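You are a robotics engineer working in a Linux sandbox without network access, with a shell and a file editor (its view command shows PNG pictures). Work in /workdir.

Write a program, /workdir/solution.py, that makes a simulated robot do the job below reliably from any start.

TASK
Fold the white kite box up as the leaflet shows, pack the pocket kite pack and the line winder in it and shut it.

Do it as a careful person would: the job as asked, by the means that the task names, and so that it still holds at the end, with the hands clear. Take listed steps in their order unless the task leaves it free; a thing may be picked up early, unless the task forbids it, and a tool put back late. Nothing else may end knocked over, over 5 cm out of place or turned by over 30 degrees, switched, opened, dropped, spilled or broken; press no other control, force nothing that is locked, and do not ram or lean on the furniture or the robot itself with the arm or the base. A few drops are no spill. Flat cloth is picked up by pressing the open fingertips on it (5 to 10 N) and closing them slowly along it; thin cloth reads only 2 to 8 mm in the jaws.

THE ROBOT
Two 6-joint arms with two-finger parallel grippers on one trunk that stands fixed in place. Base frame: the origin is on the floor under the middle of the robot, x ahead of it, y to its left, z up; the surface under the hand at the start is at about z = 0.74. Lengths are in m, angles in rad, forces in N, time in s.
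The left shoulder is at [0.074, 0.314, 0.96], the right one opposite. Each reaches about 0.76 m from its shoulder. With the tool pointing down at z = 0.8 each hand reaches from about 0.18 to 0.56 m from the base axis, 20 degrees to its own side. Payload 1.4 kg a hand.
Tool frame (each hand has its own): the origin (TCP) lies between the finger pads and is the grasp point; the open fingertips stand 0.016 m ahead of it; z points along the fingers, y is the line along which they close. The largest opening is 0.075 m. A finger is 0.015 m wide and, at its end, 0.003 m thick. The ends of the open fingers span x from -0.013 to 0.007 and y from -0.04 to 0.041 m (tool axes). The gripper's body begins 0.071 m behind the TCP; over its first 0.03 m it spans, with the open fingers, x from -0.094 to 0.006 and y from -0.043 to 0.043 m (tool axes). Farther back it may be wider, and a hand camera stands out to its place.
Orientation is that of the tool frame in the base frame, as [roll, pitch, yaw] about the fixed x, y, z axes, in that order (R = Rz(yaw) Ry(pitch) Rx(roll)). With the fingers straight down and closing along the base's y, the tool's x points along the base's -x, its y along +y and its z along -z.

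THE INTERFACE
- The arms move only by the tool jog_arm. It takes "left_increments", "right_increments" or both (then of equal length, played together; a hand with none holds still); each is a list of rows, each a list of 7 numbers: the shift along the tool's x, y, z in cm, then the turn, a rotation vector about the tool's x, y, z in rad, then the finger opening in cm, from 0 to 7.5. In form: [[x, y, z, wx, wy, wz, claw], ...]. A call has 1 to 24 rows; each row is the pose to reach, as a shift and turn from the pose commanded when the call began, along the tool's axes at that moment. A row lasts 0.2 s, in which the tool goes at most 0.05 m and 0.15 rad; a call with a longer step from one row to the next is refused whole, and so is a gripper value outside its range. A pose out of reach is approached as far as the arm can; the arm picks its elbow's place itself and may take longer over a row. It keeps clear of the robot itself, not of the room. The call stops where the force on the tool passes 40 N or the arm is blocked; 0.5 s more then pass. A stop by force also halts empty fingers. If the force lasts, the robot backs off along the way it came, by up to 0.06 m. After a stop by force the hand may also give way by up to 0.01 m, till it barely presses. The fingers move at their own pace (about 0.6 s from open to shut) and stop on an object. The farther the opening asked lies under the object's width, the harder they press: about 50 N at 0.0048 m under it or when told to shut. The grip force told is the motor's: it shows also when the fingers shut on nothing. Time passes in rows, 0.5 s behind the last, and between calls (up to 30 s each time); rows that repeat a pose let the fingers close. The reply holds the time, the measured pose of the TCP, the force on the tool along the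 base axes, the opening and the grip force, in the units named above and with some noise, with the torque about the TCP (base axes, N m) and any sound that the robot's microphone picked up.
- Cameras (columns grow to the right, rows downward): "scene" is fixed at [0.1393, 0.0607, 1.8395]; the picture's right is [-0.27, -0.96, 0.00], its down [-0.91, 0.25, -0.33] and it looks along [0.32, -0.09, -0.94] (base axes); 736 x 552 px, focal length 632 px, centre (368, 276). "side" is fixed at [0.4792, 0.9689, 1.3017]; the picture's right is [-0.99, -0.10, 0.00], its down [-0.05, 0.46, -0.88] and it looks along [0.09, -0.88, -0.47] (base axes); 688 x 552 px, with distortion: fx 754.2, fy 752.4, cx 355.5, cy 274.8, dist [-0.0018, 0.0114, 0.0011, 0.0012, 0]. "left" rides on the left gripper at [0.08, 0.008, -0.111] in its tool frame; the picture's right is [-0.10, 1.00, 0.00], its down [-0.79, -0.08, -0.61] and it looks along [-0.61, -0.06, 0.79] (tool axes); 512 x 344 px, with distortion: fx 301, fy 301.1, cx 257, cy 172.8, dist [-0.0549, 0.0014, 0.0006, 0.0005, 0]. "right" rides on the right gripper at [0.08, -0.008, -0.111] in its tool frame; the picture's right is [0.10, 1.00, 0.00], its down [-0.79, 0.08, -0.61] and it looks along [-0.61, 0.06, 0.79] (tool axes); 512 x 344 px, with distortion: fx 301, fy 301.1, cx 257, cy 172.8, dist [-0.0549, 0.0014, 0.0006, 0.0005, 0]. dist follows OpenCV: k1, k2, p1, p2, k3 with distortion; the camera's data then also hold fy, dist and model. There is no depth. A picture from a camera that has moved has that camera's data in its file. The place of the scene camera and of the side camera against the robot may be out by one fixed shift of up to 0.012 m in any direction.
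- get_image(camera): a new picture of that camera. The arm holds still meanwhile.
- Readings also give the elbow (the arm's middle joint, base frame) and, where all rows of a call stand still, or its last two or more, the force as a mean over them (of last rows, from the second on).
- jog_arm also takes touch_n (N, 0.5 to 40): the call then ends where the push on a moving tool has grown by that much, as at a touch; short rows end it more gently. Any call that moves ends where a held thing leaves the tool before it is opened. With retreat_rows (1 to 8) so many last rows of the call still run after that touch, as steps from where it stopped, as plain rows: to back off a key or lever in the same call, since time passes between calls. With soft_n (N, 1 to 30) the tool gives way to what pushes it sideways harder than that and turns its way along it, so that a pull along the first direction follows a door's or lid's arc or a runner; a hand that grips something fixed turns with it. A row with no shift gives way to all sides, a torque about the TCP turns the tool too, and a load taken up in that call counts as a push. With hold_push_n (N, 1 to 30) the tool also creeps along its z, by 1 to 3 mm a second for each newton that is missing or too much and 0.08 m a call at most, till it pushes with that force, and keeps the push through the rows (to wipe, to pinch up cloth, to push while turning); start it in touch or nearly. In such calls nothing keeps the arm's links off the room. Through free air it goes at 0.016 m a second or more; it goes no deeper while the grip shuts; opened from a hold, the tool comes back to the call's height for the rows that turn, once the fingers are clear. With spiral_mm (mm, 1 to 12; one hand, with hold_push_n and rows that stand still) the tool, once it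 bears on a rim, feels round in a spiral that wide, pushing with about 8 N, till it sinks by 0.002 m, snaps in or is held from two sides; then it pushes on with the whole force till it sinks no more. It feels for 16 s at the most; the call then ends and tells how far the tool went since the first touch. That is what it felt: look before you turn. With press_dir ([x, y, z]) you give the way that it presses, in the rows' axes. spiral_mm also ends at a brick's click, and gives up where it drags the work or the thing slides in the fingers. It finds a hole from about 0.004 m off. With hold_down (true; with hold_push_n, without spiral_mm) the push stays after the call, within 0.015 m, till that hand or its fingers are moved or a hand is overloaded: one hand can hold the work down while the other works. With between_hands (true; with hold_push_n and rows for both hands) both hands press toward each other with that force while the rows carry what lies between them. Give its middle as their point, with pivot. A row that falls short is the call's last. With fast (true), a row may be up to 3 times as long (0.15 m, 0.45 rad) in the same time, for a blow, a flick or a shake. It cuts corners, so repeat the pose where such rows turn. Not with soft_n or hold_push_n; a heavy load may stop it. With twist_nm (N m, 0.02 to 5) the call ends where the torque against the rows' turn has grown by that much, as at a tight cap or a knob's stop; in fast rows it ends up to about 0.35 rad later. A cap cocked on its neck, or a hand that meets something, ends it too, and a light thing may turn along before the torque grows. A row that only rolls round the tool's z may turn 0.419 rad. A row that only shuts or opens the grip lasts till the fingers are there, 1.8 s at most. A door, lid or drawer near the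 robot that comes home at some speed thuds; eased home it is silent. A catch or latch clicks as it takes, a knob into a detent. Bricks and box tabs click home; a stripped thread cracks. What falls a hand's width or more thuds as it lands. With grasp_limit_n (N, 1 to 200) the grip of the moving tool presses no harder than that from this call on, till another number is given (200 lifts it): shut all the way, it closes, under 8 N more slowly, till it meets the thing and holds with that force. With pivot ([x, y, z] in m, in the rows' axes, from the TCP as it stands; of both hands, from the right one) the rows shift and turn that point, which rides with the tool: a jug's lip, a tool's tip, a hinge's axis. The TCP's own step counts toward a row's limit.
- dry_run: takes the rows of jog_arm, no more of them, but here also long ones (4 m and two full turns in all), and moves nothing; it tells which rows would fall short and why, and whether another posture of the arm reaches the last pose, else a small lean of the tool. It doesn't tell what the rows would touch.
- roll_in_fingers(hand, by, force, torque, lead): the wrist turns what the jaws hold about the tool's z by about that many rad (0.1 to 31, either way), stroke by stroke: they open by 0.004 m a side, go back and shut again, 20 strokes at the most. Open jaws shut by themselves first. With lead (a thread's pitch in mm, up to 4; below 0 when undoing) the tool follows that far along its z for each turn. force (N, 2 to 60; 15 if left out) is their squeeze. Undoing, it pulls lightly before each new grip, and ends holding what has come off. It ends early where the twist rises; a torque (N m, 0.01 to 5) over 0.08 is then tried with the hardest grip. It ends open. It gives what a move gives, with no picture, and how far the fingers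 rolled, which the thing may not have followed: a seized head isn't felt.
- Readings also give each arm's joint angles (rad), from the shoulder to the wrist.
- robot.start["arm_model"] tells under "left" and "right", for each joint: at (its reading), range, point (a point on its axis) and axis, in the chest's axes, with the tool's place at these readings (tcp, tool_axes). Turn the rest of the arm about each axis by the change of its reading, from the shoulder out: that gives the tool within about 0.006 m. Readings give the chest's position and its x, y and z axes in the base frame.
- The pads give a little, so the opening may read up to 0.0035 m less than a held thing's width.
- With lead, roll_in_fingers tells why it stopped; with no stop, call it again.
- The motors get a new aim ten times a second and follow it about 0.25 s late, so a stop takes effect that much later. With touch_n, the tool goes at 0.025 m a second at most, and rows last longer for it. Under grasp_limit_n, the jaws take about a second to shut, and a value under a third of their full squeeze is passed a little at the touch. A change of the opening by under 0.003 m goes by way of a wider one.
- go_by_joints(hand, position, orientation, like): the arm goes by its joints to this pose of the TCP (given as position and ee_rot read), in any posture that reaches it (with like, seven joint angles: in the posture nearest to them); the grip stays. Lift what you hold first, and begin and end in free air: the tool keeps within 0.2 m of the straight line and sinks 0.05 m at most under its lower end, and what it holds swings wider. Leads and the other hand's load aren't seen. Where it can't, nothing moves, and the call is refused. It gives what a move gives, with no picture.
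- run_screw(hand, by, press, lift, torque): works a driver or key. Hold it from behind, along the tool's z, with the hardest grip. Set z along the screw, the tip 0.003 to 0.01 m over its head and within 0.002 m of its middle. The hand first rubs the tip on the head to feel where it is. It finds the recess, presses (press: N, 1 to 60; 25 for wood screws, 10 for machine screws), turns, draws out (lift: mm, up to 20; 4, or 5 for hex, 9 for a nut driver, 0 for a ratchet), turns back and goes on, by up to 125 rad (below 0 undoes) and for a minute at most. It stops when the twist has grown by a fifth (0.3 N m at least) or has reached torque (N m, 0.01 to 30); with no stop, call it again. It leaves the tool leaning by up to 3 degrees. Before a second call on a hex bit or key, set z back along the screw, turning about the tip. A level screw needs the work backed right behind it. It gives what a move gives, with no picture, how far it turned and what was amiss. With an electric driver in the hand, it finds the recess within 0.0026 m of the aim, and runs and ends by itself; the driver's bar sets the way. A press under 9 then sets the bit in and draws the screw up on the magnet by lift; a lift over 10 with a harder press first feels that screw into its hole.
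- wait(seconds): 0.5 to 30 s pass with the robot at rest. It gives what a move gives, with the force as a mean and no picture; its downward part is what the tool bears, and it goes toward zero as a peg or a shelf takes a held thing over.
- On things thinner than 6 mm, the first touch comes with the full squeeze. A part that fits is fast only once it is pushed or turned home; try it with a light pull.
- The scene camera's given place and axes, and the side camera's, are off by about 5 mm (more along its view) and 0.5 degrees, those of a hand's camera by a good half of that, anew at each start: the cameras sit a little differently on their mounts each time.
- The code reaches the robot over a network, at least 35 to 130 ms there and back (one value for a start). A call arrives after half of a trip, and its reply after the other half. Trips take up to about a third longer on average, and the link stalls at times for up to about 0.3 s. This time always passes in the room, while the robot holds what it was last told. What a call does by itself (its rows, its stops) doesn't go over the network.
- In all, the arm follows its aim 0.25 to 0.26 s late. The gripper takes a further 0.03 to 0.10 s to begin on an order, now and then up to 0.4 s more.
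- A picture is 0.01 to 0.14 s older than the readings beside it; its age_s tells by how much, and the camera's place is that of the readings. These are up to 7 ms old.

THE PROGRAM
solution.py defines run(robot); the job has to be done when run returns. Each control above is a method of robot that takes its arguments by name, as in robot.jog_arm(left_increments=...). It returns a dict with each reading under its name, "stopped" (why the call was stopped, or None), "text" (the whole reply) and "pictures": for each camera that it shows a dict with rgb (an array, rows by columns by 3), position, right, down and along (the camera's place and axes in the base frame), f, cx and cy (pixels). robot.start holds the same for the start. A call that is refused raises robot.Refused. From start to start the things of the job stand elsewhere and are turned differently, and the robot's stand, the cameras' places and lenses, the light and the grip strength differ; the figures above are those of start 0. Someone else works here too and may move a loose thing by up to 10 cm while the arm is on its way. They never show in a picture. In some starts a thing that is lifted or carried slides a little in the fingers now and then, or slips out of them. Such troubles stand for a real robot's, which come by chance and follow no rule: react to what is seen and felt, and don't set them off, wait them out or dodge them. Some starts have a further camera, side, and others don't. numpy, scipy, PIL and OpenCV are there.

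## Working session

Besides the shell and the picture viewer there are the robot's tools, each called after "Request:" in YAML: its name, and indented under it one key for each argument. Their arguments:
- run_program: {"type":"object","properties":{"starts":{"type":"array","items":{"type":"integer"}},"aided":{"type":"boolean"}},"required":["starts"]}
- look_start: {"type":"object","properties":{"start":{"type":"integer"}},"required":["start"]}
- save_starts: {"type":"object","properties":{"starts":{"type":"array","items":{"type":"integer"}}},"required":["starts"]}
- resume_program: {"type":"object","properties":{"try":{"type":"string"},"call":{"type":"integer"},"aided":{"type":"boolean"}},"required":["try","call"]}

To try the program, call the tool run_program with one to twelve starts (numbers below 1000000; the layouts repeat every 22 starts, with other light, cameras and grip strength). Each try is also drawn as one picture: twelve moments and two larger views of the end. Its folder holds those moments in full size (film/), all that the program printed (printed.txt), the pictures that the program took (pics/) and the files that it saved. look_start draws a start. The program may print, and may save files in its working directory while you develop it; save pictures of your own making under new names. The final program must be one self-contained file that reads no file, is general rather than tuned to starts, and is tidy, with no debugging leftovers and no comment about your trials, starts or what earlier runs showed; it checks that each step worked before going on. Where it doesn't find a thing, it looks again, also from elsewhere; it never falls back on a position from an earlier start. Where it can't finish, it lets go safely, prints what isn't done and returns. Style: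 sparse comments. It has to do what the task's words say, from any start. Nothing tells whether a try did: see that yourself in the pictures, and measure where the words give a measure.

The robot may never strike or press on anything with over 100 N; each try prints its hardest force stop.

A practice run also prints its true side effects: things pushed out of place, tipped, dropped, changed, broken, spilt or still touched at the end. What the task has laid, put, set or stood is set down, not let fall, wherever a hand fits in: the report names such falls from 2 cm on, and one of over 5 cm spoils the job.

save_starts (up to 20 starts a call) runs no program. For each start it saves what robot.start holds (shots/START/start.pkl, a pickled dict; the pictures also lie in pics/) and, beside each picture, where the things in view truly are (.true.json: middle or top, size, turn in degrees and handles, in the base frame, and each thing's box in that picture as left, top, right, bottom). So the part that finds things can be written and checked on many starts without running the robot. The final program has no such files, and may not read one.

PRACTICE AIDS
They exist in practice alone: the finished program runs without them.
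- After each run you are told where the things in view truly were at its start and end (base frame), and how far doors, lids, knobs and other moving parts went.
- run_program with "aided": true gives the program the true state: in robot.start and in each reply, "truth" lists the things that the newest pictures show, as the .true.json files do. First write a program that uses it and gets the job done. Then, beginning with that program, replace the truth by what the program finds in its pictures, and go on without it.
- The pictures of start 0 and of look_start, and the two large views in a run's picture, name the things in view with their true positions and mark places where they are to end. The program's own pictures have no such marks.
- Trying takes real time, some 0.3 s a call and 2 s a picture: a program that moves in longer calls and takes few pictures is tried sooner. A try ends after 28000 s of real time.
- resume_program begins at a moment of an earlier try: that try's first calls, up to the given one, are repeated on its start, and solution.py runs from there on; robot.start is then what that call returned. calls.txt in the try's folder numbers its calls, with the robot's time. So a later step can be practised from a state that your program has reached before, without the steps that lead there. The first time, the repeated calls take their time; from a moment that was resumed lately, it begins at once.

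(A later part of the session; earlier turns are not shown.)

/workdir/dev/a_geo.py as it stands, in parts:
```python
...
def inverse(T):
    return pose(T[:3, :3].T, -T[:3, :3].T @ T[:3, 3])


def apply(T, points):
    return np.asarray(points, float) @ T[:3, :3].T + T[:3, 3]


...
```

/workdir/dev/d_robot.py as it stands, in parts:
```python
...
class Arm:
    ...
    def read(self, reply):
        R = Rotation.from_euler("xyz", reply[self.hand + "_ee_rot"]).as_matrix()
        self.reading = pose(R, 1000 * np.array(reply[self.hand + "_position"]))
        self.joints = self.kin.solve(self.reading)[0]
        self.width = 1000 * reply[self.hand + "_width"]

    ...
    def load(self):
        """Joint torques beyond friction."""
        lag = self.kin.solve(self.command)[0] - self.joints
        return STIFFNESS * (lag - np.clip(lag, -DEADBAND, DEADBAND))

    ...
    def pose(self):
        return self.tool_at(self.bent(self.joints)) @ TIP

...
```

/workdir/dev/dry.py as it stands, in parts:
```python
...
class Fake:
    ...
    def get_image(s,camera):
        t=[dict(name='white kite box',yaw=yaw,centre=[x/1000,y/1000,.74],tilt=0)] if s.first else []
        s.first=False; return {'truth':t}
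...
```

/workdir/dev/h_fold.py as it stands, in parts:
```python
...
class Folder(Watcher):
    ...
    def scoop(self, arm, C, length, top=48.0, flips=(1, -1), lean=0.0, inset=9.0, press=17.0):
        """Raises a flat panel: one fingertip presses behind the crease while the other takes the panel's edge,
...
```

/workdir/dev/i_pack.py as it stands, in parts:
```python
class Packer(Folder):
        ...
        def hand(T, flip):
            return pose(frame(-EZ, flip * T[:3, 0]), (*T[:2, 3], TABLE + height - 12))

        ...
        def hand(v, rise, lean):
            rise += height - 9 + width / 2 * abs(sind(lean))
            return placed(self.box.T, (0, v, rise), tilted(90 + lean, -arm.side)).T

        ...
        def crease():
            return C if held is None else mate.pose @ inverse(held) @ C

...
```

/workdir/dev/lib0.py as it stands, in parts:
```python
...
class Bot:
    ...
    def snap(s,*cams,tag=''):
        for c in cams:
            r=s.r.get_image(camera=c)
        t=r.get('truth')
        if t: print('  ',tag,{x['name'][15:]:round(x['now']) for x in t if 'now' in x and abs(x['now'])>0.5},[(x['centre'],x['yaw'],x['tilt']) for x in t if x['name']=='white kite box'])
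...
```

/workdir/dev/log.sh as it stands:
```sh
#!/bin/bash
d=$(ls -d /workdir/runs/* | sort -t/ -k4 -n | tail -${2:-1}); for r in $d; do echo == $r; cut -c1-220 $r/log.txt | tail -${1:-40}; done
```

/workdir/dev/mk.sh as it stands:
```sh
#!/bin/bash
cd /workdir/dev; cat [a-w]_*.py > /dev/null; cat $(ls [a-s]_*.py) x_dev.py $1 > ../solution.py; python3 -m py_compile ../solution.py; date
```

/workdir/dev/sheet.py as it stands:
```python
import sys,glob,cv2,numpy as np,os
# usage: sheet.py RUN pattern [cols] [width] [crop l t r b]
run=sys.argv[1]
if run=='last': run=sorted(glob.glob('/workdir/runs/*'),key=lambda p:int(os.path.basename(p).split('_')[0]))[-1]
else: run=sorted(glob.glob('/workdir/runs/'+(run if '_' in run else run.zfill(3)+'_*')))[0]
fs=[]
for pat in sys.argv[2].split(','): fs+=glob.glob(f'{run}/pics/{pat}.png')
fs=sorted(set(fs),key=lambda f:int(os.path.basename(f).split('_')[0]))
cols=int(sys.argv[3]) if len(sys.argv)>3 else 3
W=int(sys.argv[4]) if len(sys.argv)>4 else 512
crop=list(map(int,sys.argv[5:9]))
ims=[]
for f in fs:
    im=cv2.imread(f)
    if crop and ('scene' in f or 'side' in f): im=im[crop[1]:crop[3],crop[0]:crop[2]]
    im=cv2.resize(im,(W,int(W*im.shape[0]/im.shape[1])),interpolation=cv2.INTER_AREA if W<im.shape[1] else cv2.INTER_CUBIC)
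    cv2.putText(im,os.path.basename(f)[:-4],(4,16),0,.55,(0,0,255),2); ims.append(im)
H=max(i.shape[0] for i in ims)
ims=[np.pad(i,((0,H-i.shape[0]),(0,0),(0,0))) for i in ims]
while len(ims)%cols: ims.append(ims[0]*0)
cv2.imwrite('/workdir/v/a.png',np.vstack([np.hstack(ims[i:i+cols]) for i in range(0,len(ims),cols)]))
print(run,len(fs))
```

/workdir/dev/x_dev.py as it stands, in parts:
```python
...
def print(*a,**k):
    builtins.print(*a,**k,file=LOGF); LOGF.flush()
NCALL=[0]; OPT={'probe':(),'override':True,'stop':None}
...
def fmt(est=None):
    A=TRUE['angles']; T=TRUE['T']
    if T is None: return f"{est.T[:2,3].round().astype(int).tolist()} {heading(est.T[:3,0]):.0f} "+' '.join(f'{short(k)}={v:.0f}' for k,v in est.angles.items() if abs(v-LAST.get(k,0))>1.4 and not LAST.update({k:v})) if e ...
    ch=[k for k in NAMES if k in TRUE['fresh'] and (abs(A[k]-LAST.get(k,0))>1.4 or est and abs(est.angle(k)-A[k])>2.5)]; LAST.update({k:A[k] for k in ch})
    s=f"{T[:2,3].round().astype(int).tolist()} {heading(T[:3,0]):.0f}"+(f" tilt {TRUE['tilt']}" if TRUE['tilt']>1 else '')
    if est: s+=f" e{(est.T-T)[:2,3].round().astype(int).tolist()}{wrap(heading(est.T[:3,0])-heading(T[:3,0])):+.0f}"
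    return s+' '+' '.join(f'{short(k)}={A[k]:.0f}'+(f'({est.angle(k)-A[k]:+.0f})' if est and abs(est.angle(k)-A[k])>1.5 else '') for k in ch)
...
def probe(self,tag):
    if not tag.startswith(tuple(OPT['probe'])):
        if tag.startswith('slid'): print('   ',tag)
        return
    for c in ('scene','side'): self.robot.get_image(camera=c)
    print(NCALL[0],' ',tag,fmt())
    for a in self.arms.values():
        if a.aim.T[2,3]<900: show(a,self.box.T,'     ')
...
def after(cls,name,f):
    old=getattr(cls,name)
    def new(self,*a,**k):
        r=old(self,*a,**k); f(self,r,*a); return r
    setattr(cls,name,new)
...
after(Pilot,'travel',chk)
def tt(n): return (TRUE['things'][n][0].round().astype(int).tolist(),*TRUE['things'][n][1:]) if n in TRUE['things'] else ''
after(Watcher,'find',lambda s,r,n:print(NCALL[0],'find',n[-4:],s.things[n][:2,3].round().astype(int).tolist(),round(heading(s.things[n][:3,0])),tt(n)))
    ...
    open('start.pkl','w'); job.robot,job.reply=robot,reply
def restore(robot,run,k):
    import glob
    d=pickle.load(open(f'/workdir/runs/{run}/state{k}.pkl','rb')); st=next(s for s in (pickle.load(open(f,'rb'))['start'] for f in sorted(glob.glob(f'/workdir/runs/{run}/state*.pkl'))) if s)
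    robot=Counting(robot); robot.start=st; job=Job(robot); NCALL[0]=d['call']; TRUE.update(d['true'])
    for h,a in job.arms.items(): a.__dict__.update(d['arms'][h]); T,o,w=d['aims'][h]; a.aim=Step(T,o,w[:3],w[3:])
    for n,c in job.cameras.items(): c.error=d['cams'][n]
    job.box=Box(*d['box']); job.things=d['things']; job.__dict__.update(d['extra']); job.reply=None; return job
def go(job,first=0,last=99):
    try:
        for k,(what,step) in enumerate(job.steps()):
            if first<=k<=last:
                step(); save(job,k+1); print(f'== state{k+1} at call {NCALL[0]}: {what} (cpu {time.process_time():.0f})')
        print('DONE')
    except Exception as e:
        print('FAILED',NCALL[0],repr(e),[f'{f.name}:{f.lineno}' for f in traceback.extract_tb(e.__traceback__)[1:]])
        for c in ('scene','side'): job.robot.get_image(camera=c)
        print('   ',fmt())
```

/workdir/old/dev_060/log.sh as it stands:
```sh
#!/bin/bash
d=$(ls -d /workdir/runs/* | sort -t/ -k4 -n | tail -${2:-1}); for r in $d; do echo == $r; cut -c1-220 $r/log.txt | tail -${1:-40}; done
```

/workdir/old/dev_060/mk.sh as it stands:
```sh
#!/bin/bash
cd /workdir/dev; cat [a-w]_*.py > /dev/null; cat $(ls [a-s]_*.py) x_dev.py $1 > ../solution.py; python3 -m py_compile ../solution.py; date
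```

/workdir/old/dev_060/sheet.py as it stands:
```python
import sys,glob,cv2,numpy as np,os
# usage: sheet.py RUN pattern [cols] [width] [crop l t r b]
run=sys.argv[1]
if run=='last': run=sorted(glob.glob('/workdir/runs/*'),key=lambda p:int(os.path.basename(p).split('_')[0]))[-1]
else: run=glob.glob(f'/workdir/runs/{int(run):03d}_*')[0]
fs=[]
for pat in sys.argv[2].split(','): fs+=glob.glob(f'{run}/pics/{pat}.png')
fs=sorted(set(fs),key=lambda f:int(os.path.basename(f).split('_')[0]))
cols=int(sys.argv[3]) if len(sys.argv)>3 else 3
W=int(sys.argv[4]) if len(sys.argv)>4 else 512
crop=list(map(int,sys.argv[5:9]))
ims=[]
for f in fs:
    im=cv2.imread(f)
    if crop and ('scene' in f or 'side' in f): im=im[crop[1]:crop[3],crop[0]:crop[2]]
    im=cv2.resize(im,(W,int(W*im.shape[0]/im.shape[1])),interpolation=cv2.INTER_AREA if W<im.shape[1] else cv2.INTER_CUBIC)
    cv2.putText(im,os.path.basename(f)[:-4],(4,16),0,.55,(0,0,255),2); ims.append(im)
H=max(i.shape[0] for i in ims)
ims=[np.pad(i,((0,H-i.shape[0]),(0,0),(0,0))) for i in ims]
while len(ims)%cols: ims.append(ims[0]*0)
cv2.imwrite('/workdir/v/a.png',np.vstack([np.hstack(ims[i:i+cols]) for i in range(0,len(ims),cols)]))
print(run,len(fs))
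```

Request:
run_program:
  starts: [11,0,16,3]
  aided: true

```text
start 11: the program ran to its end; ended at 774 s after 390 calls; force stops 0; side effects: none; picture: runs/063_start11/film.png
truly, at the start (base frame, m): white kite box middle [0.427, 0.127, 0.741], turned -88.0 degrees; pocket kite pack middle [0.482, 0.465, 0.749], turned -140.0 degrees; white kite box inside top [0.431, 0.127, 0.743], turned -88.0 degrees; line winder middle [0.51, -0.203, 0.748], turned 90.0 degrees; white kite box left inner wall middle [0.419, 0.315, 0.741], turned to 0.0 degrees (shut 90.0, open 0.0); white kite box left wall top middle [0.421, 0.282, 0.741], turned to 0.0 degrees (shut 90.0, open 0.0); white kite box left front ear middle [0.338, 0.238, 0.741], turned to -0.0 degrees (shut 90.0, open 0.0); white kite box left outer wall middle [0.422, 0.25, 0.741], turned to -0.0 degrees (shut 90.0, open 0.0); white kite box right inner wall middle [0.435, -0.061, 0.741], turned to 0.0 degrees (shut 90.0, open 0.0)
truly, at the end (base frame, m): white kite box middle [0.434, 0.005, 0.741], turned -81.0 degrees; pocket kite pack middle [0.482, 0.465, 0.749], turned -140.0 degrees; white kite box inside top [0.438, 0.005, 0.743], turned -81.0 degrees; line winder middle [0.501, -0.369, 0.748], turned 90.0 degrees; white kite box right inner wall middle [0.45, -0.097, 0.805], turned to 75.7 degrees (shut 90.0, open 0.0); white kite box left front ear middle [0.386, 0.09, 0.772], turned to 87.1 degrees (shut 90.0, open 0.0); white kite box right front ear middle [0.414, -0.09, 0.772], turned to 87.7 degrees (shut 90.0, open 0.0); white kite box right wall top middle [0.454, -0.124, 0.791], turned to 31.3 degrees (shut 90.0, open 0.0); white kite box left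 back ear middle [0.455, 0.1, 0.772], turned to 86.6 degrees (shut 90.0, open 0.0); white kite box right outer wall middle [0.451, -0.106, 0.765], turned to 51.9 degrees (shut 90.0, open 0.0); white kite box left outer wall middle [0.415, 0.126, 0.742], turned to 0.6 degrees (shut 90.0, open 0.0); white kite box right back ear middle [0.483, -0.081, 0.772], turned to 83.8 degrees (shut 90.0, open 0.0); white kite box left lid wing middle [0.488, 0.118, 0.855], turned to -0.5 degrees (shut 90.0, open 0.0); white kite box right lid wing middle [0.519, -0.087, 0.855], turned to 0.2 degrees (shut 90.0, open 0.0); white kite box left wall top middle [0.41, 0.159, 0.742], turned to -0.0 degrees (shut 90.0, open 0.0); white kite box front wall middle [0.376, -0.004, 0.771], turned to 85.1 degrees (shut 90.0, open 0.0)
truly, parts that move: white kite box left inner wall turns from 90 (shut) to 0 (open) degrees: 0 at the start, 0 to 0.2 on the way, 0 at the end; white kite box left wall top turns from 90 (shut) to 0 (open) degrees: 0 at the start, -0.2 to 0 on the way, -0 at the end; white kite box left front ear turns from 90 (shut) to 0 (open) degrees: -0 at the start, -19.8 to 150.8 on the way, 87.1 at the end; white kite box left outer wall turns from 90 (shut) to 0 (open) degrees: -0 at the start, -0 to 0.8 on the way, 0.6 at the end; white kite box right inner wall turns from 90 (shut) to 0 (open) degrees: 0 at the start, -0.8 to 134.6 on the way, 75.7 at the end; white kite box left back ear turns from 90 (shut) to 0 (open) degrees: 0 at the start, -17.5 to 150.5 on the way, 86.6 at the end; white kite box left lid wing turns from 90 (shut) to 0 (open) degrees: 0 at the start, -0.5 to 0.3 on the way, -0.5 at the end; white kite box back wall turns from 90 (shut) to 0 (open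) degrees: -0 at the start, -0 to 144.1 on the way, 87.1 at the end

start 0: the program ran to its end; ended at 524 s after 289 calls; force stops 0; side effects: none; picture: runs/063_start0/film.png
truly, at the start (base frame, m): white kite box middle [0.506, 0.1, 0.741], turned 160.0 degrees; pocket kite pack middle [0.525, 0.366, 0.749], turned 16.0 degrees; white kite box inside top [0.505, 0.096, 0.743], turned 160.0 degrees; line winder middle [0.544, -0.248, 0.748], turned 11.0 degrees; white kite box tuck flap middle [0.42, -0.136, 0.741], turned to -0.0 degrees (shut 90.0, open 0.0); white kite box right front ear middle [0.428, 0.219, 0.741], turned to -0.0 degrees (shut 90.0, open 0.0); white kite box right inner wall middle [0.33, 0.165, 0.741], turned to 0.0 degrees (shut 90.0, open 0.0)
truly, at the end (base frame, m): white kite box middle [0.433, 0.05, 0.741], turned 163.0 degrees; pocket kite pack middle [0.525, 0.366, 0.749], turned 16.0 degrees; white kite box inside top [0.432, 0.046, 0.743], turned 163.0 degrees; line winder middle [0.496, -0.374, 0.748], turned 10.0 degrees; white kite box front wall middle [0.451, 0.11, 0.77], turned to 77.6 degrees (shut 90.0, open 0.0); white kite box right front ear middle [0.342, 0.146, 0.768], turned to -7.6 degrees (shut 90.0, open 0.0); white kite box right outer wall middle [0.315, 0.085, 0.742], turned to 0.0 degrees (shut 90.0, open 0.0); white kite box back wall middle [0.408, -0.033, 0.741], turned to 0.0 degrees (shut 90.0, open 0.0); white kite box right wall top middle [0.283, 0.094, 0.742], turned to 0.2 degrees (shut 90.0, open 0.0); white kite box right back ear middle [0.299, 0.002, 0.742], turned to 0.0 degrees (shut 90.0, open 0.0); white kite box left front ear middle [0.561, 0.08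, 0.768], turned to -7.6 degrees (shut 90.0, open 0.0); white kite box left outer wall middle [0.551, 0.015, 0.742], turned to 0.0 degrees (shut 90.0, open 0.0); white kite box right inner wall middle [0.252, 0.104, 0.742], turned to -0.0 degrees (shut 90.0, open 0.0); white kite box left back ear middle [0.519, -0.064, 0.742], turned to 0.4 degrees (shut 90.0, open 0.0); white kite box tuck flap middle [0.361, -0.191, 0.742], turned to 0.2 degrees (shut 90.0, open 0.0); white kite box left wall top middle [0.582, 0.005, 0.742], turned to -0.0 degrees (shut 90.0, open 0.0)
truly, parts that move: white kite box tuck flap turns from 90 (shut) to 0 (open) degrees: -0 at the start, -0.1 to 0.2 on the way, 0.2 at the end; white kite box right front ear turns from 90 (shut) to 0 (open) degrees: -0 at the start, -20.5 to 0.1 on the way, -7.6 at the end; white kite box right inner wall turns from 90 (shut) to 0 (open) degrees: 0 at the start, 0 to 0 on the way, -0 at the end; white kite box front wall turns from 90 (shut) to 0 (open) degrees: 0 at the start, 0 to 145.5 on the way, 77.6 at the end; white kite box right outer wall turns from 90 (shut) to 0 (open) degrees: -0 at the start, -0.2 to 0.9 on the way, 0 at the end; white kite box right wall top turns from 90 (shut) to 0 (open) degrees: -0 at the start, -0.1 to 0.2 on the way, 0.2 at the end; white kite box right back ear turns from 90 (shut) to 0 (open) degrees: 0 at the start, -0.3 to 1.5 on the way, 0 at the end; white kite box left front ear turns from 90 (shut) to 0 (open) degrees: -0 at the start, -20.5 to -0 on the way, -7.6 at the end

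start 16: the program ran to its end; ended at 868 s after 451 calls; force stops 0; side effects: none; picture: runs/063_start16/film.png
truly, at the start (base frame, m): white kite box middle [0.547, 0.225, 0.741], turned 39.0 degrees; pocket kite pack middle [0.468, 0.566, 0.749], turned -91.0 degrees; white kite box inside top [0.545, 0.228, 0.743], turned 39.0 degrees; line winder middle [0.476, -0.037, 0.748], turned 26.0 degrees; white kite box tuck flap middle [0.39, 0.421, 0.741], turned to -0.0 degrees (shut 90.0, open 0.0); white kite box lid middle [0.44, 0.358, 0.741], turned to -0.0 degrees (shut 90.0, open 0.0); white kite box left lid wing middle [0.359, 0.294, 0.741], turned to 0.0 degrees (shut 90.0, open 0.0); white kite box right lid wing middle [0.521, 0.424, 0.741], turned to 0.0 degrees (shut 90.0, open 0.0); white kite box back wall middle [0.493, 0.292, 0.741], turned to -0.0 degrees (shut 90.0, open 0.0); white kite box left back ear middle [0.404, 0.219, 0.741], turned to 0.0 degrees (shut 90.0, open 0.0); white kite box right back ear middle [0.584, 0.363, 0.741], turned to 0.0 degrees (shut 90.0, open 0.0); white kite box left outer wall middle [0.451, 0.148, 0.741], turned to -0.0 degrees (shut 90.0, open 0.0); white kite box left wall top middle [0.425, 0.128, 0.741], turned to 0.0 degrees (shut 90.0, open 0.0); white kite box left inner wall middle [0.4, 0.107, 0.741], turned to 0.0 degrees (shut 90.0, open 0.0); white kite box right outer wall middle [0.643, 0.302, 0.741], turned to -0.0 degrees (shut 90.0, open 0.0); white kite box right wall top middle [0.669, 0.323, 0.741], turned to 0.0 degrees (shut 90.0, open 0.0)
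truly, at the end (base frame, m): white kite box middle [0.383, 0.006, 0.741], turned -91.0 degrees; pocket kite pack middle [0.421, 0.539, 0.749], turned -90.0 degrees; white kite box inside top [0.387, 0.006, 0.743], turned -91.0 degrees; line winder middle [0.489, -0.378, 0.748], turned 27.0 degrees; white kite box left wall top middle [0.384, 0.096, 0.802], turned to 69.4 degrees (shut 90.0, open 0.0); white kite box right wall top middle [0.381, -0.085, 0.801], turned to 80.4 degrees (shut 90.0, open 0.0); white kite box right inner wall middle [0.381, -0.081, 0.773], turned to 98.8 degrees (shut 90.0, open 0.0); white kite box left inner wall middle [0.384, 0.092, 0.774], turned to 109.2 degrees (shut 90.0, open 0.0); white kite box left outer wall middle [0.384, 0.099, 0.771], turned to 89.8 degrees (shut 90.0, open 0.0); white kite box left front ear middle [0.351, 0.096, 0.771], turned to 89.5 degrees (shut 90.0, open 0.0); white kite box right front ear middle [0.348, -0.084, 0.771], turned to 89.5 degrees (shut 90.0, open 0.0); white kite box right outer wall middle [0.381, -0.088, 0.771], turned to 89.6 degrees (shut 90.0, open 0.0); white kite box front wall middle [0.324, 0.007, 0.771], turned to 85.8 degrees (shut 90.0, open 0.0); white kite box left lid wing middle [0.448, 0.108, 0.856], turned to 0.1 degrees (shut 90.0, open 0.0); white kite box right back ear middle [0.415, -0.085, 0.771], turned to 89.5 degrees (shut 90.0, open 0.0); white kite box left back ear middle [0.418, 0.095, 0.771], turned to 89.5 degrees (shut 90.0, open 0.0)
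truly, parts that move: white kite box tuck flap turns from 90 (shut) to 0 (open) degrees: -0 at the start, -1.4 to 0.4 on the way, -1.1 at the end; white kite box lid turns from 90 (shut) to 0 (open) degrees: -0 at the start, -5.9 to 3.6 on the way, -0.1 at the end; white kite box left lid wing turns from 90 (shut) to 0 (open) degrees: 0 at the start, 0 to 0.1 on the way, 0.1 at the end; white kite box right lid wing turns from 90 (shut) to 0 (open) degrees: 0 at the start, -9.8 to 0 on the way, -1 at the end; white kite box back wall turns from 90 (shut) to 0 (open) degrees: -0 at the start, -0.1 to 144.7 on the way, 86.5 at the end; white kite box left back ear turns from 90 (shut) to 0 (open) degrees: 0 at the start, -18.7 to 148.5 on the way, 89.5 at the end; white kite box right back ear turns from 90 (shut) to 0 (open) degrees: 0 at the start, -18.7 to 156.2 on the way, 89.5 at the end; white kite box left outer wall turns from 90 (shut) to 0 (open) degrees: -0 at the start, -0.2 to 90.4 on the way, 89.8 at the end

start 3: the program ran to its end; ended at 512 s after 290 calls; force stops 0; side effects: none; picture: runs/063_start3/film.png
truly, at the start (base frame, m): white kite box middle [0.471, -0.064, 0.741], turned -148.0 degrees; pocket kite pack middle [0.539, 0.297, 0.749], turned -88.0 degrees; white kite box inside top [0.473, -0.068, 0.743], turned -148.0 degrees; line winder middle [0.6, -0.403, 0.748], turned -120.0 degrees; white kite box right lid wing middle [0.476, -0.265, 0.741], turned to 0.0 degrees (shut 90.0, open 0.0); white kite box right inner wall middle [0.312, -0.165, 0.741], turned to 0.0 degrees (shut 90.0, open 0.0); white kite box right back ear middle [0.42, -0.197, 0.741], turned to 0.0 degrees (shut 90.0, open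 0.0); white kite box right wall top middle [0.34, -0.148, 0.741], turned to 0.0 degrees (shut 90.0, open 0.0)
truly, at the end (base frame, m): white kite box middle [0.429, 0.045, 0.746], turned 171.0 degrees; pocket kite pack middle [0.498, 0.371, 0.749], turned -87.0 degrees; white kite box inside top [0.428, 0.041, 0.748], turned 171.0 degrees; line winder middle [0.487, -0.397, 0.748], turned -121.0 degrees; white kite box front wall middle [0.439, 0.106, 0.78], turned to 75.9 degrees (shut 90.0, open 0.0); white kite box right front ear middle [0.326, 0.128, 0.779], turned to -8.1 degrees (shut 90.0, open 0.0); white kite box right outer wall middle [0.308, 0.066, 0.746], turned to 0.0 degrees (shut 90.0, open 0.0); white kite box back wall middle [0.415, -0.039, 0.742], turned to 5.9 degrees (shut 90.0, open 0.0); white kite box right wall top middle [0.275, 0.071, 0.746], turned to -0.0 degrees (shut 90.0, open 0.0); white kite box right back ear middle [0.302, -0.019, 0.744], turned to 4.3 degrees (shut 90.0, open 0.0); white kite box left front ear middle [0.552, 0.09, 0.779], turned to -8.1 degrees (shut 90.0, open 0.0); white kite box left outer wall middle [0.55, 0.025, 0.746], turned to 0.0 degrees (shut 90.0, open 0.0); white kite box right inner wall middle [0.243, 0.076, 0.746], turned to -0.0 degrees (shut 90.0, open 0.0); white kite box tuck flap middle [0.388, -0.202, 0.742], turned to 0.1 degrees (shut 90.0, open 0.0); white kite box left back ear middle [0.528, -0.057, 0.742], turned to 0.0 degrees (shut 90.0, open 0.0); white kite box left wall top middle [0.583, 0.02, 0.746], turned to 0.0 degrees (shut 90.0, open 0.0)
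truly, parts that move: white kite box right lid wing turns from 90 (shut) to 0 (open) degrees: 0 at the start, 0 to 0.6 on the way, 0.5 at the end; white kite box right inner wall turns from 90 (shut) to 0 (open) degrees: 0 at the start, 0 to 0 on the way, -0 at the end; white kite box right back ear turns from 90 (shut) to 0 (open) degrees: 0 at the start, 0 to 4.3 on the way, 4.3 at the end; white kite box right wall top turns from 90 (shut) to 0 (open) degrees: 0 at the start, 0 to 0 on the way, -0 at the end; white kite box left front ear turns from 90 (shut) to 0 (open) degrees: -0 at the start, -21.5 to 0.3 on the way, -8.1 at the end; white kite box left outer wall turns from 90 (shut) to 0 (open) degrees: -0 at the start, -0 to 0.4 on the way, 0 at the end; white kite box left wall top turns from 90 (shut) to 0 (open) degrees: 0 at the start, -0.1 to 0 on the way, 0 at the end; white kite box front wall turns from 90 (shut) to 0 (open) degrees: 0 at the start, 0 to 145.9 on the way, 75.9 at the end
```

```bash
cd /workdir; for s in 11 0 16 3; do echo == $s; grep -v "blank\|find " runs/063_start$s/log.txt | cut -c1-170; done
```

```text
== 11
31 cal 11 22 [427, 127] -88 e[-3, -5]+0  [ 0.1 -0.1 -0.2  1.1  2.1 -0.4]
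121 cal 29 67 [425, 90] 163 e[-4, -4]-0  [ 0.2 -0.1 -0.2  0.7  3.2 -1.4]
123   off scoop l [ 0.9  0.3 -0.6] 92 96
139 raise_front [426, 92] 163 e[-4, -5]+0 front=28 q0.83
141   off pinch_fold l [ 1.6  0.4 -0.4] 164 181
153 raise_front [431, 92] 163 e[-4, -5]-0 front=85 fe+=-7 fe-=-7 q0.81
== state2 at call 153: raise the front wall (cpu 20)
155   off scoop l [-1.   1.   0.7] 70 106
168   off hold l [ 3.3 -3.3 -4.4] 85 162
173 raise_back [432, 92] 163 e[-2, -5]-0 back=18 q0.79
186 raise_back [431, 94] 163 e[-4, -5]-1 back=83 be+=-5(+5) q0.72
== state3 at call 186: raise the back wall (cpu 22)
189   off slide l [1.2 0.3 0.4] 108 152
200 square_up [413, 32] -122 e[-4, -4]-1 front=83 be+=-5(+5) q0.79
203   off slide l [ 0.8  1.2 -1.5] 105 130
213 square_up [403, 5] -90 e[-4, -5]-0 be+=-5(+5) be-=-5(+5) q0.83
== state4 at call 213: turn the box (cpu 24)
215   off hold l [ 1.4  0.1 -0.7] 55 65
220   off fold_ear r [-1.4 -1.9  0.8] 97 116
230 fold_ears [403, 5] -90 e[-4, -5]-0 fe+=88(+2) be+=-5(+5) be-=-5(+5) q0.74
232   off hold l [ 1.1 -0.2 -0.3] 50 65
237   off fold_ear r [-1.2 -0.7  2. ] 49 92
246 fold_ears [403, 5] -90 e[-4, -4]-0 be+=84(+17) be-=-5(+5) q0.74
  TRACKFAIL be+
248   off hold r [2.4 0.2 1.4] 78 150
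253   off fold_ear l [ 1.7 -0.8 -0.7] 97 109
263 fold_ears [403, 5] -90 e[-4, -4]-0 fe-=87 be-=-5(+5) q0.79
265   off hold r [ 2.9 -0.5  2.7] 76 151
270   off fold_ear l [ 1.4 -0.4  0.5] 50 94
279 fold_ears [403, 5] -90 e[-4, -4]-0 be-=87(+9) q0.79
  TRACKFAIL be-
== state5 at call 279: fold the ears in (cpu 28)
281   off stand_wall l [ 1.  -0.1 -0.7] 199 309
291 stand_walls [406, 3] -90 e[-4, -4]-0  q0.83
293   off stand_wall r [ 0.1 -0.2  0.6] 127 302
303 stand_walls [425, 14] -86 e[-5, -4]-1 fe+=86 q0.78
305   off stand_wall l [ 0.5 -1.   0.5] 110 136
315 stand_walls [427, 14] -85 e[-4, -4]-1  q0.81
== state6 at call 315: stand the long walls up (cpu 30)
317   off scoop r [-0.6 -1.6  0.9] 84 105
333 fold_side [427, 9] -85 e[-5, -4]-1 fe+=88 i+=10 q0.77
335   off scoop r [-0.  -1.5  0.7] 77 105
351 fold_side [426, 5] -85 e[-4, -5]-1 i+=22 q0.76
353   off hold l [ 0.9  0.4 -0.6] 110 199
357   off roll_side r [-0.2 -0.3  1.7] 96 174
364   off stand_wall l [ 1.6 -0.4  0.6] 104 153
  NOTE 370 roll_side stopped in row 5 (right hand): the held thing left the tool; the commanded pose is now the measured one
FAILED 388 Trouble('a side wall does not click home') ['<lambda>:1642', 'fold_side:1593']
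    [434, 5] -81 front=85 o+=52 t+=31 i+=76
== 0
31 cal 11 52 [506, 100] 160 e[-9, 2]-0  [ 0.2  0.1  1.2  3.4 -0.  -2.4]
107 cal 30 281 [437, 83] 160 e[-9, 3]+0  [ 0.2  0.2  1.3  4.3  0.3 -2. ]
109   off scoop l [ 1.1  0.5 -0.1] 86 92
129 raise_front [439, 87] 160 e[-9, 1]+0 front=33 q0.85
131   off pinch_fold l [1.5 0.3 0. ] 160 174
143 raise_front [443, 86] 160 e[-9, 1]+0 front=85 fe+=-8 fe-=-8 q0.80
== state2 at call 143: raise the front wall (cpu 19)
145   off scoop l [-0.5  1.1  0.8] 85 110
161   off hold l [ 0.4 -5.9 -0.2] 160 171
166 raise_back [441, 78] 161 e[-9, 0]-0 front=78 q0.81
169   off scoop l [-0.3  2.9  0.8] 82 110
185   off hold l [-0.5 -3.   0.2] 107 123
190 raise_back [439, 72] 161 e[-9, 0]+1  q0.79
193   off scoop l [0.  2.7 1.1] 83 104
209   off hold l [-0.6 -2.9 -0.6] 117 127
214 raise_back [437, 65] 162 e[-9, 0]+0  q0.79
217   off scoop l [0.2 4.1 0.9] 86 110
233   off hold l [ 2.3 -3.2  0.9] 91 124
238 raise_back [435, 58] 163 e[-9, 0]+0  q0.78
241   off scoop l [0.2 3.1 0.9] 85 107
257   off hold l [ 1.9 -3.8 -0.3] 89 124
262 raise_back [433, 49] 164 e[-9, 0]+0 front=78(+3) q0.79
265   off scoop l [-0.3  2.4  1. ] 84 111
281   off hold l [-0.4  3.8  0.3] 109 128
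286 raise_back [433, 50] 163 e[-9, 0]+1 front=78(+3) q0.76
FAILED 287 Trouble('the back wall does not stand') ['raise_back:1545', 'attempts:1511']
    [433, 50] 163 
== 16
33 cal 11 23 [547, 225] 39 e[6, -3]-0  [-0.2  0.1 -2.6  0.3 -1.5 -1.1]
135 cal 30 89 [422, 91] 159 e[7, -1]-1  [ 0.   0.2 -2.8  0.1 -0.3 -0.3]
137   off scoop l [0.6 0.9 0.4] 89 93
153 raise_front [423, 92] 159 e[7, -2]-0 front=28(-2) q0.78
155   off pinch_fold l [ 0.6 -0.2  0.3] 165 200
167 raise_front [429, 92] 159 e[7, -2]-0 front=85 fe+=-7 fe-=-7 q0.76
== state2 at call 167: raise the front wall (cpu 20)
169   off scoop l [-0.5  0.3  0.6] 61 111
182   off hold l [ 2.3 -1.1 -6.9] 84 157
187 raise_back [431, 95] 159 e[7, -2]-0 back=20 q0.81
200 raise_back [432, 97] 158 e[7, -1]+0 back=83 be+=-6(+6) q0.71
== state3 at call 200: raise the back wall (cpu 22)
203   off slide l [ 1.2 -0.1  1. ] 108 144
214 square_up [404, 33] -124 e[6, -1]+0 front=82 be+=-6(+6) q0.75
217   off slide l [ 0.5  1.1 -0.7] 107 142
227 square_up [390, 2] -90 e[6, -2]-0 be+=-6(+6) be-=-6(+6) q0.80
== state4 at call 227: turn the box (cpu 24)
229   off hold l [ 0.1 -0.4 -0.1] 59 81
234   off fold_ear r [-1.3 -1.9 -0.1] 94 109
244 fold_ears [390, 2] -90 e[6, -1]-0 fe+=89 be+=-6(+6) be-=-6(+6) q0.79
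246   off hold l [-1.1 -0.8  0.2] 57 80
251   off fold_ear r [-1.2 -1.3  2. ] 54 103
260 fold_ears [388, 3] -91 e[7, -1]+0 be-=-6(+6) q0.82
262   off hold l [-0.3 -0.2 -0.1] 81 91
267   off fold_ear r [-1.6  2.4  3.4] 76 99
276 fold_ears [387, 5] -92 e[6, -1]+0 be-=-6(+6) q0.84
278   off hold l [-0.2 -0.3 -0.1] 81 90
283   off fold_ear r [ 0.1 -5.8  1.2] 83 114
292 fold_ears [387, 5] -92 e[6, -2]+0 be+=90(+8) be-=-6(+6) q0.83
  TRACKFAIL be+
294   off hold r [ 2.  -0.2  0.3] 78 146
299   off fold_ear l [ 1.4 -0.9 -0.1] 91 103
309 fold_ears [387, 5] -92 e[6, -1]+0 fe-=88(+8) be-=-6(+6) q0.82
  TRACKFAIL fe-
311   off hold r [2.3 0.1 0.5] 76 147
316   off fold_ear l [ 1.  -1.3  0.7] 53 94
325 fold_ears [387, 5] -92 e[6, -1]+0 be-=86 q0.85
== state5 at call 325: fold the ears in (cpu 30)
327   off stand_wall l [ 0.6 -0.2 -0.3] 197 312
337 stand_walls [386, 4] -92 e[6, -1]-0  q0.84
339   off stand_wall l [ 0.2 -1.6  0.5] 115 141
349 stand_walls [386, 3] -91 e[7, -1]+0  q0.81
== state6 at call 349: stand the long walls up (cpu 32)
351   off scoop r [-0.8 -0.3 -0.1] 91 120
367 fold_side [385, -1] -91 e[6, -1]-0 i+=12 q0.80
369   off hold l [ 0.8  0.  -0.5] 112 199
373   off roll_side r [-1.1 -1.7  0. ] 123 229
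380   off stand_wall l [ 2.7 -0.2  0.5] 103 158
  NOTE 393 roll_side heard: click, click
402 fold_side [383, 0] -91 e[5, -1]-0 fe+=90(-7) be+=90(+6) o+=90(-2) t+=80(+3) i+=99(-2) q0.70
== state7 at call 402: fold the right side wall (cpu 34)
404   off scoop l [ 0.6 -0.5 -1. ] 88 113
420 fold_side [382, 4] -91 e[6, 0]-0 fe+=90(-9) be+=90(+6) i+=99(-3) i-=12 q0.67
  TRACKFAIL fe+
422   off hold r [ 0.9 -1.1  0.3] 118 283
426   off roll_side l [-0.6 -0.1  0.5] 79 167
FAILED 449 Trouble('a side wall does not click home') ['<lambda>:1643', 'fold_side:1593']
    [383, 6] -91 front=86 fe-=90 be-=90 o-=90 t-=69 i-=109
== 3
32 cal 11 12 [471, -64] -148 e[-5, 1]+0  [ 0.   0.1  0.7  0.7 -1.  -1.4]
112 cal 30 70 [427, 79] 163 e[-5, 1]+0  [-0.1  0.1  0.6  1.1 -1.6 -1.4]
114   off scoop l [ 0.7  0.4 -0.5] 78 82
130 raise_front [428, 83] 163 e[-5, 0]+0 front=27(-2) q0.71
132   off pinch_fold l [ 2.4  0.6 -0.1] 151 182
144 raise_front [435, 87] 164 e[-5, 1]-0 front=85 fe+=-8 fe-=-8 q0.72
== state2 at call 144: raise the front wall (cpu 18)
146   off scoop l [-0.7 -0.3  0.1] 74 115
162   off hold l [ 1.  -6.9 -0. ] 110 166
167 raise_back [433, 79] 165 e[-4, 2]-0 front=77 q0.72
170   off scoop l [-1.2 -1.  -0.7] 82 115
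186   off hold l [-0.8 -2.1 -3.5] 78 128
191 raise_back [432, 72] 166 e[-4, 1]+0  q0.71
194   off scoop l [-0.1 -0.4 -0.3] 71 111
210   off hold l [-0.4 -3.7 -1.9] 88 116
215 raise_back [431, 64] 167 e[-4, 2]+0  q0.71
218   off scoop l [-0.6 -0.9 -1.1] 72 108
234   off hold l [-1.3 -1.7 -3.7] 70 117
239 raise_back [429, 57] 168 e[-4, 1]+0  q0.74
242   off scoop l [-1.7  0.4 -0.6] 85 117
258   off hold l [-1.3 -1.3 -3.2] 76 122
263 raise_back [427, 50] 170 e[-4, 1]-1  q0.72
266   off scoop l [-1.5  0.8 -0.1] 75 107
282   off hold l [ 1.6  0.2 -2.4] 95 138
287 raise_back [429, 46] 171 e[-3, 1]-0 back=6(-2) be+=4(-4) q0.67
FAILED 288 Trouble('the back wall does not stand') ['raise_back:1545', 'attempts:1511']
    [429, 45] 171 tilt 5 
```

```bash
cd /workdir && python3 - <<'E'
def sub(f,a,b,n=1):
    s=open(f).read(); assert s.count(a)>=1,(f,a); open(f,'w').write(s.replace(a,b) if n==0 else s.replace(a,b,n))
f='dev/x_dev.py'
sub(f,"def tt(n):","""def snap(s,cams):
    for c in cams:
        if c in s.robot.start['pictures']: s.robot.get_image(camera=c)
def film(s,r,paths,*a):
    fr=sys._getframe(2)
    while fr.f_code.co_name in ('play','run'): fr=fr.f_back
    if fr.f_code.co_name in OPT.get('film',()):
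        n=NCALL[0]; snap(s,[next(iter(paths)).hand if c=='hand' else c for c in OPT.get('cams',('side',))]); B=inverse(s.box.T)
        print(n,f' {fr.f_code.co_name[:8]}:{fr.f_lineno}',fmt() if OPT.get('cams',1) else '',*[f"| {a.hand[0]} w{a.width:.1f} {apply(B,a.pose[:3,3]).round()} e{B[:3,:3]@(a.pose-a.aim.T)[:3,3]} F{(B[:3,:3]@a.force).round()}" for a in paths])
after(Rig,'move',film)
def tt(n):""")
sub(f,"def restore(robot,run,k):\n    import glob\n    d=pickle.load(open(f'/workdir/runs/{run}/state{k}.pkl','rb')); st=next(s for s in (pickle.load(open(f,'rb'))['start'] for f in sorted(glob.glob(f'/workdir/runs/{run}/state*.pkl'))) if s)",
"""def restore(robot):
    import glob
    here=1000*np.r_[robot.start['left_position'],robot.start['right_position']]; best=None
    for f in glob.glob('/workdir/runs/*/state*.pkl'):
        if int(f.split('/')[-2].split('_')[0])<63: continue
        d=pickle.load(open(f,'rb')); gap=np.abs(here-np.r_[d['arms']['left']['reading'][:3,3],d['arms']['right']['reading'][:3,3]]).sum()
        if best is None or gap<best[0]: best=(gap,f,d)
    gap,f,d=best; run=f.split('/')[-2]; print('restored',run,d['k'],round(gap,2)); OPT['k']=d['k']
    st=next(s for s in (pickle.load(open(f,'rb'))['start'] for f in sorted(glob.glob(f'/workdir/runs/{run}/state*.pkl'))) if s)""")
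sub(f,"def go(job,first=0,last=99):\n","def go(job,last=99):\n    first=OPT.get('k',0)\n")
sub(f,"for c in ('scene','side'): job.robot.get_image(camera=c)","snap(job,('scene','side'))")
sub(f,"    for c in ('scene','side'): self.robot.get_image(camera=c)\n","    snap(self,('scene','side'))\n")
E
cat > dev/e1.py <<'E'
def run(robot):
    job=restore(robot); OPT.update(film=('scoop',),cams=('side','hand'))
    job.scoop(job.left, job.box.crease("back", 106), 54.5)
E
dev/mk.sh e1.py
```

```text
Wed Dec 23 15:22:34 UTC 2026
```

Request:
resume_program:
  try: "063_start0"
  call: 143
  aided: true

```text
start 0: the program ran to its end; ended at 336 s after 43 calls; force stops 0; side effects: none; picture: runs/064_start0/film.png
truly, at the start (base frame, m): white kite box middle [0.506, 0.1, 0.741], turned 160.0 degrees; pocket kite pack middle [0.525, 0.366, 0.749], turned 16.0 degrees; white kite box inside top [0.505, 0.096, 0.743], turned 160.0 degrees; line winder middle [0.544, -0.248, 0.748], turned 11.0 degrees; white kite box tuck flap middle [0.42, -0.136, 0.741], turned to -0.0 degrees (shut 90.0, open 0.0); white kite box right front ear middle [0.428, 0.219, 0.741], turned to -0.0 degrees (shut 90.0, open 0.0); white kite box right inner wall middle [0.33, 0.165, 0.741], turned to 0.0 degrees (shut 90.0, open 0.0)
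truly, at the end (base frame, m): white kite box middle [0.441, 0.08, 0.742], turned 161.0 degrees; pocket kite pack middle [0.525, 0.366, 0.749], turned 16.0 degrees; line winder middle [0.496, -0.374, 0.748], turned 10.0 degrees; white kite box right back ear middle [0.305, 0.038, 0.742], turned to 0.2 degrees (shut 90.0, open 0.0); white kite box right outer wall middle [0.325, 0.121, 0.742], turned to -0.0 degrees (shut 90.0, open 0.0); white kite box right wall top middle [0.294, 0.132, 0.742], turned to 0.1 degrees (shut 90.0, open 0.0); white kite box right inner wall middle [0.263, 0.142, 0.742], turned to -0.0 degrees (shut 90.0, open 0.0); white kite box right front ear middle [0.354, 0.177, 0.769], turned to -7.7 degrees (shut 90.0, open 0.0); white kite box right lid wing middle [0.286, -0.047, 0.742], turned to 0.1 degrees (shut 90.0, open 0.0); white kite box back wall middle [0.412, -0.001, 0.741], turned to 0.0 degrees (shut 90.0, open 0.0); white kite box front wall middle [0.461, 0.136, 0.771], turned to 84.9 degrees (shut 90.0, open 0.0); white kite box lid middle [0.384, -0.081, 0.742], turned to 0.3 degrees (shut 90.0, open 0.0); white kite box tuck flap middle [0.358, -0.157, 0.742], turned to -0.2 degrees (shut 90.0, open 0.0); white kite box left back ear middle [0.521, -0.038, 0.742], turned to 0.5 degrees (shut 90.0, open 0.0); white kite box left lid wing middle [0.482, -0.116, 0.742], turned to 0.2 degrees (shut 90.0, open 0.0); white kite box left outer wall middle [0.557, 0.039, 0.742], turned to 0.1 degrees (shut 90.0, open 0.0)
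truly, parts that move: white kite box tuck flap turns from 90 (shut) to 0 (open) degrees: -0 at the start, -0.2 to -0 on the way, -0.2 at the end; white kite box right front ear turns from 90 (shut) to 0 (open) degrees: -0 at the start, -20.5 to 0.1 on the way, -7.7 at the end; white kite box right inner wall turns from 90 (shut) to 0 (open) degrees: 0 at the start, 0 to 0 on the way, -0 at the end; white kite box front wall turns from 90 (shut) to 0 (open) degrees: 0 at the start, 0 to 145.5 on the way, 84.9 at the end; white kite box right outer wall turns from 90 (shut) to 0 (open) degrees: -0 at the start, -0 to 0.9 on the way, -0 at the end; white kite box right wall top turns from 90 (shut) to 0 (open) degrees: -0 at the start, -0.1 to 0.1 on the way, 0.1 at the end; white kite box right back ear turns from 90 (shut) to 0 (open) degrees: 0 at the start, 0 to 0.4 on the way, 0.2 at the end; white kite box left front ear turns from 90 (shut) to 0 (open) degrees: -0 at the start, -20.5 to -0 on the way, -7.7 at the end
```

Request:
resume_program:
  try: "063_start3"
  call: 144
  aided: true

```text
start 3: the program ran to its end; ended at 326 s after 43 calls; force stops 0; side effects: none; picture: runs/065_start3/film.png
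truly, at the start (base frame, m): white kite box middle [0.471, -0.064, 0.741], turned -148.0 degrees; pocket kite pack middle [0.539, 0.297, 0.749], turned -88.0 degrees; white kite box inside top [0.473, -0.068, 0.743], turned -148.0 degrees; line winder middle [0.6, -0.403, 0.748], turned -120.0 degrees; white kite box right lid wing middle [0.476, -0.265, 0.741], turned to 0.0 degrees (shut 90.0, open 0.0); white kite box right inner wall middle [0.312, -0.165, 0.741], turned to 0.0 degrees (shut 90.0, open 0.0); white kite box right back ear middle [0.42, -0.197, 0.741], turned to 0.0 degrees (shut 90.0, open 0.0); white kite box right wall top middle [0.34, -0.148, 0.741], turned to 0.0 degrees (shut 90.0, open 0.0)
truly, at the end (base frame, m): white kite box middle [0.434, 0.079, 0.742], turned 165.0 degrees; pocket kite pack middle [0.498, 0.371, 0.749], turned -87.0 degrees; white kite box inside top [0.432, 0.076, 0.743], turned 165.0 degrees; line winder middle [0.487, -0.397, 0.748], turned -121.0 degrees; white kite box right back ear middle [0.3, 0.028, 0.742], turned to 0.4 degrees (shut 90.0, open 0.0); white kite box right outer wall middle [0.315, 0.112, 0.742], turned to -0.0 degrees (shut 90.0, open 0.0); white kite box right wall top middle [0.283, 0.12, 0.741], turned to 0.0 degrees (shut 90.0, open 0.0); white kite box right inner wall middle [0.252, 0.129, 0.741], turned to -0.0 degrees (shut 90.0, open 0.0); white kite box right front ear middle [0.339, 0.17, 0.769], turned to -8.3 degrees (shut 90.0, open 0.0); white kite box right lid wing middle [0.288, -0.059, 0.742], turned to 0.1 degrees (shut 90.0, open 0.0); white kite box back wall middle [0.411, -0.004, 0.741], turned to 0.0 degrees (shut 90.0, open 0.0); white kite box front wall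 middle [0.449, 0.136, 0.771], turned to 85.0 degrees (shut 90.0, open 0.0); white kite box lid middle [0.389, -0.085, 0.742], turned to 0.1 degrees (shut 90.0, open 0.0); white kite box tuck flap middle [0.368, -0.163, 0.742], turned to 0.1 degrees (shut 90.0, open 0.0); white kite box left back ear middle [0.522, -0.033, 0.742], turned to 0.0 degrees (shut 90.0, open 0.0); white kite box left outer wall middle [0.552, 0.047, 0.742], turned to -0.0 degrees (shut 90.0, open 0.0)
truly, parts that move: white kite box right lid wing turns from 90 (shut) to 0 (open) degrees: 0 at the start, 0 to 0.1 on the way, 0.1 at the end; white kite box right inner wall turns from 90 (shut) to 0 (open) degrees: 0 at the start, 0 to 0 on the way, -0 at the end; white kite box right back ear turns from 90 (shut) to 0 (open) degrees: 0 at the start, 0 to 0.5 on the way, 0.4 at the end; white kite box right wall top turns from 90 (shut) to 0 (open) degrees: 0 at the start, 0 to 0 on the way, 0 at the end; white kite box left front ear turns from 90 (shut) to 0 (open) degrees: -0 at the start, -21.5 to 0.3 on the way, -8.3 at the end; white kite box left outer wall turns from 90 (shut) to 0 (open) degrees: -0 at the start, -0 to 0.4 on the way, -0 at the end; white kite box left wall top turns from 90 (shut) to 0 (open) degrees: 0 at the start, -0.1 to 0 on the way, -0 at the end; white kite box front wall turns from 90 (shut) to 0 (open) degrees: 0 at the start, 0 to 145.9 on the way, 85 at the end
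```

```bash
cd /workdir; dev/log.sh 30 2
```

```text
== /workdir/runs/064_start0
restored 063_start0 2 0.6
145  scoop:1064 [443, 86] 160 front=85 fe+=-8 | l w70.7 [104.  83.  10.] e[-1.9 -0.2 -0.1] F[ 1. -0.  0.]
148  scoop:1065 [443, 86] 160  | l w70.4 [105.  83.   2.] e[-1.3 -0.   1.1] F[  1.   2. -20.]
151  scoop:1069 [442, 84] 160  | l w64.1 [105.  81.   2.] e[-0.9  2.4  0.6] F[  1.  -0. -15.]
154  scoop:1073 [442, 84] 160  | l w39.3 [106.  68.  10.] e[ 0.2 -9.4 -4.4] F[ -0.   1. -12.]
157  scoop:1077 [442, 84] 160  | l w70.0 [106.  81.  16.] e[ 0.1 -3.1  0. ] F[-1.  2. -7.]
160  scoop:1068 [442, 83] 160  | l w69.9 [105.  85.   2.] e[-0.8 -0.4  0.8] F[ -1.   2. -19.]
163  scoop:1069 [442, 82] 160  | l w63.6 [105.  83.   1.] e[-1.1  3.2 -0. ] F[  1.  -1. -13.]
166  scoop:1073 [442, 82] 160  | l w28.1 [106.  62.  14.] e[ -0.  -11.3 -11. ] F[ -0.   2. -13.]
169  scoop:1077 [442, 82] 160  | l w69.9 [105.  74.  30.] e[-0.8 -1.3  0.6] F[ 1.  1. -4.]
172  scoop:1068 [442, 82] 160  | l w70.4 [105.  89.   2.] e[-1.1  2.   0.8] F[ -1.   2. -19.]
175  scoop:1069 [441, 81] 160  | l w62.6 [105.  86.   2.] e[-1.2  4.8  0.3] F[ -1.  -0. -15.]
178  scoop:1073 [441, 80] 161  | l w29.0 [106.  66.  15.] e[-0.3 -8.4 -9.8] F[ -2.   2. -15.]
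181  scoop:1077 [441, 80] 161  | l w69.4 [105.  77.  30.] e[-0.7  2.2  0.7] F[ 0. -1. -4.]
184  scoop:1080 [441, 80] 161  | l w70.1 [108.  81.  95.] e[2.3 1.2 1.2] F[-1.  1. -0.]
== /workdir/runs/065_start3
restored 063_start3 2 0.5
146  scoop:1064 [435, 87] 164 front=85 fe+=-8 | l w70.6 [106.  82.  12.] e[ 0.  -0.7  1.3] F[-0.  0. -2.]
149  scoop:1065 [435, 87] 164  | l w70.4 [108.  82.   3.] e[ 1.7 -0.9  1.9] F[ -1.   3. -22.]
152  scoop:1069 [435, 86] 164  | l w65.6 [108.  81.   2.] e[1.8 2.3 0.8] F[  0.   0. -15.]
155  scoop:1073 [434, 85] 164  | l w40.5 [108.  69.  10.] e[ 2.2 -9.3 -4.5] F[ -1.   1. -12.]
158  scoop:1077 [434, 85] 164  | l w70.0 [108.  83.  16.] e[ 2.5 -1.6  0. ] F[-2.  1. -7.]
161  scoop:1068 [434, 84] 164  | l w70.0 [107.  87.   2.] e[1.4 1.4 1.2] F[ -2.   2. -20.]
164  scoop:1069 [434, 83] 164  | l w64.7 [107.  86.   2.] e[0.9 6.  0.6] F[ -1.  -1. -15.]
167  scoop:1073 [434, 82] 164  | l w35.2 [107.  68.  18.] e[ 0.6 -6.  -7.8] F[ -1.   1. -15.]
170  scoop:1077 [434, 81] 164  | l w69.5 [106.  78.  31.] e[0.4 2.8 1.5] F[-0. -0. -5.]
173  scoop:1068 [434, 81] 164  | l w70.0 [106.  91.   2.] e[0.1 4.8 1.1] F[ -1.   1. -19.]
176  scoop:1069 [434, 80] 165  | l w63.6 [106.  90.   2.] e[0.1 8.9 0.3] F[  0.  -3. -13.]
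179  scoop:1073 [434, 79] 165  | l w26.8 [106.  69.  15.] e[ -0.3  -5.3 -10.3] F[  0.   0. -13.]
182  scoop:1077 [434, 79] 165  | l w70.4 [106.  81.  31.] e[-0.2  5.5  2.2] F[ 1. -2. -3.]
185  scoop:1080 [434, 79] 165  | l w71.1 [109.  81.  95.] e[2.5 0.6 0.9] F[-1.  1. -0.]
```

```bash
cd /workdir && ls runs/064_start0/pics | head -8; python3 dev/sheet.py 64 '*_left' 4 480 && python3 - <<'E'
import cv2
a=cv2.imread('/workdir/v/a.png'); cv2.imwrite('/workdir/v/a.png',a[:2*a.shape[0]//4])
E
```

```text
176_right.json
176_right.png
179_side.json
179_side.png
180_left.json
180_left.png
182_side.json
182_side.png
/workdir/runs/064_start0 14
```

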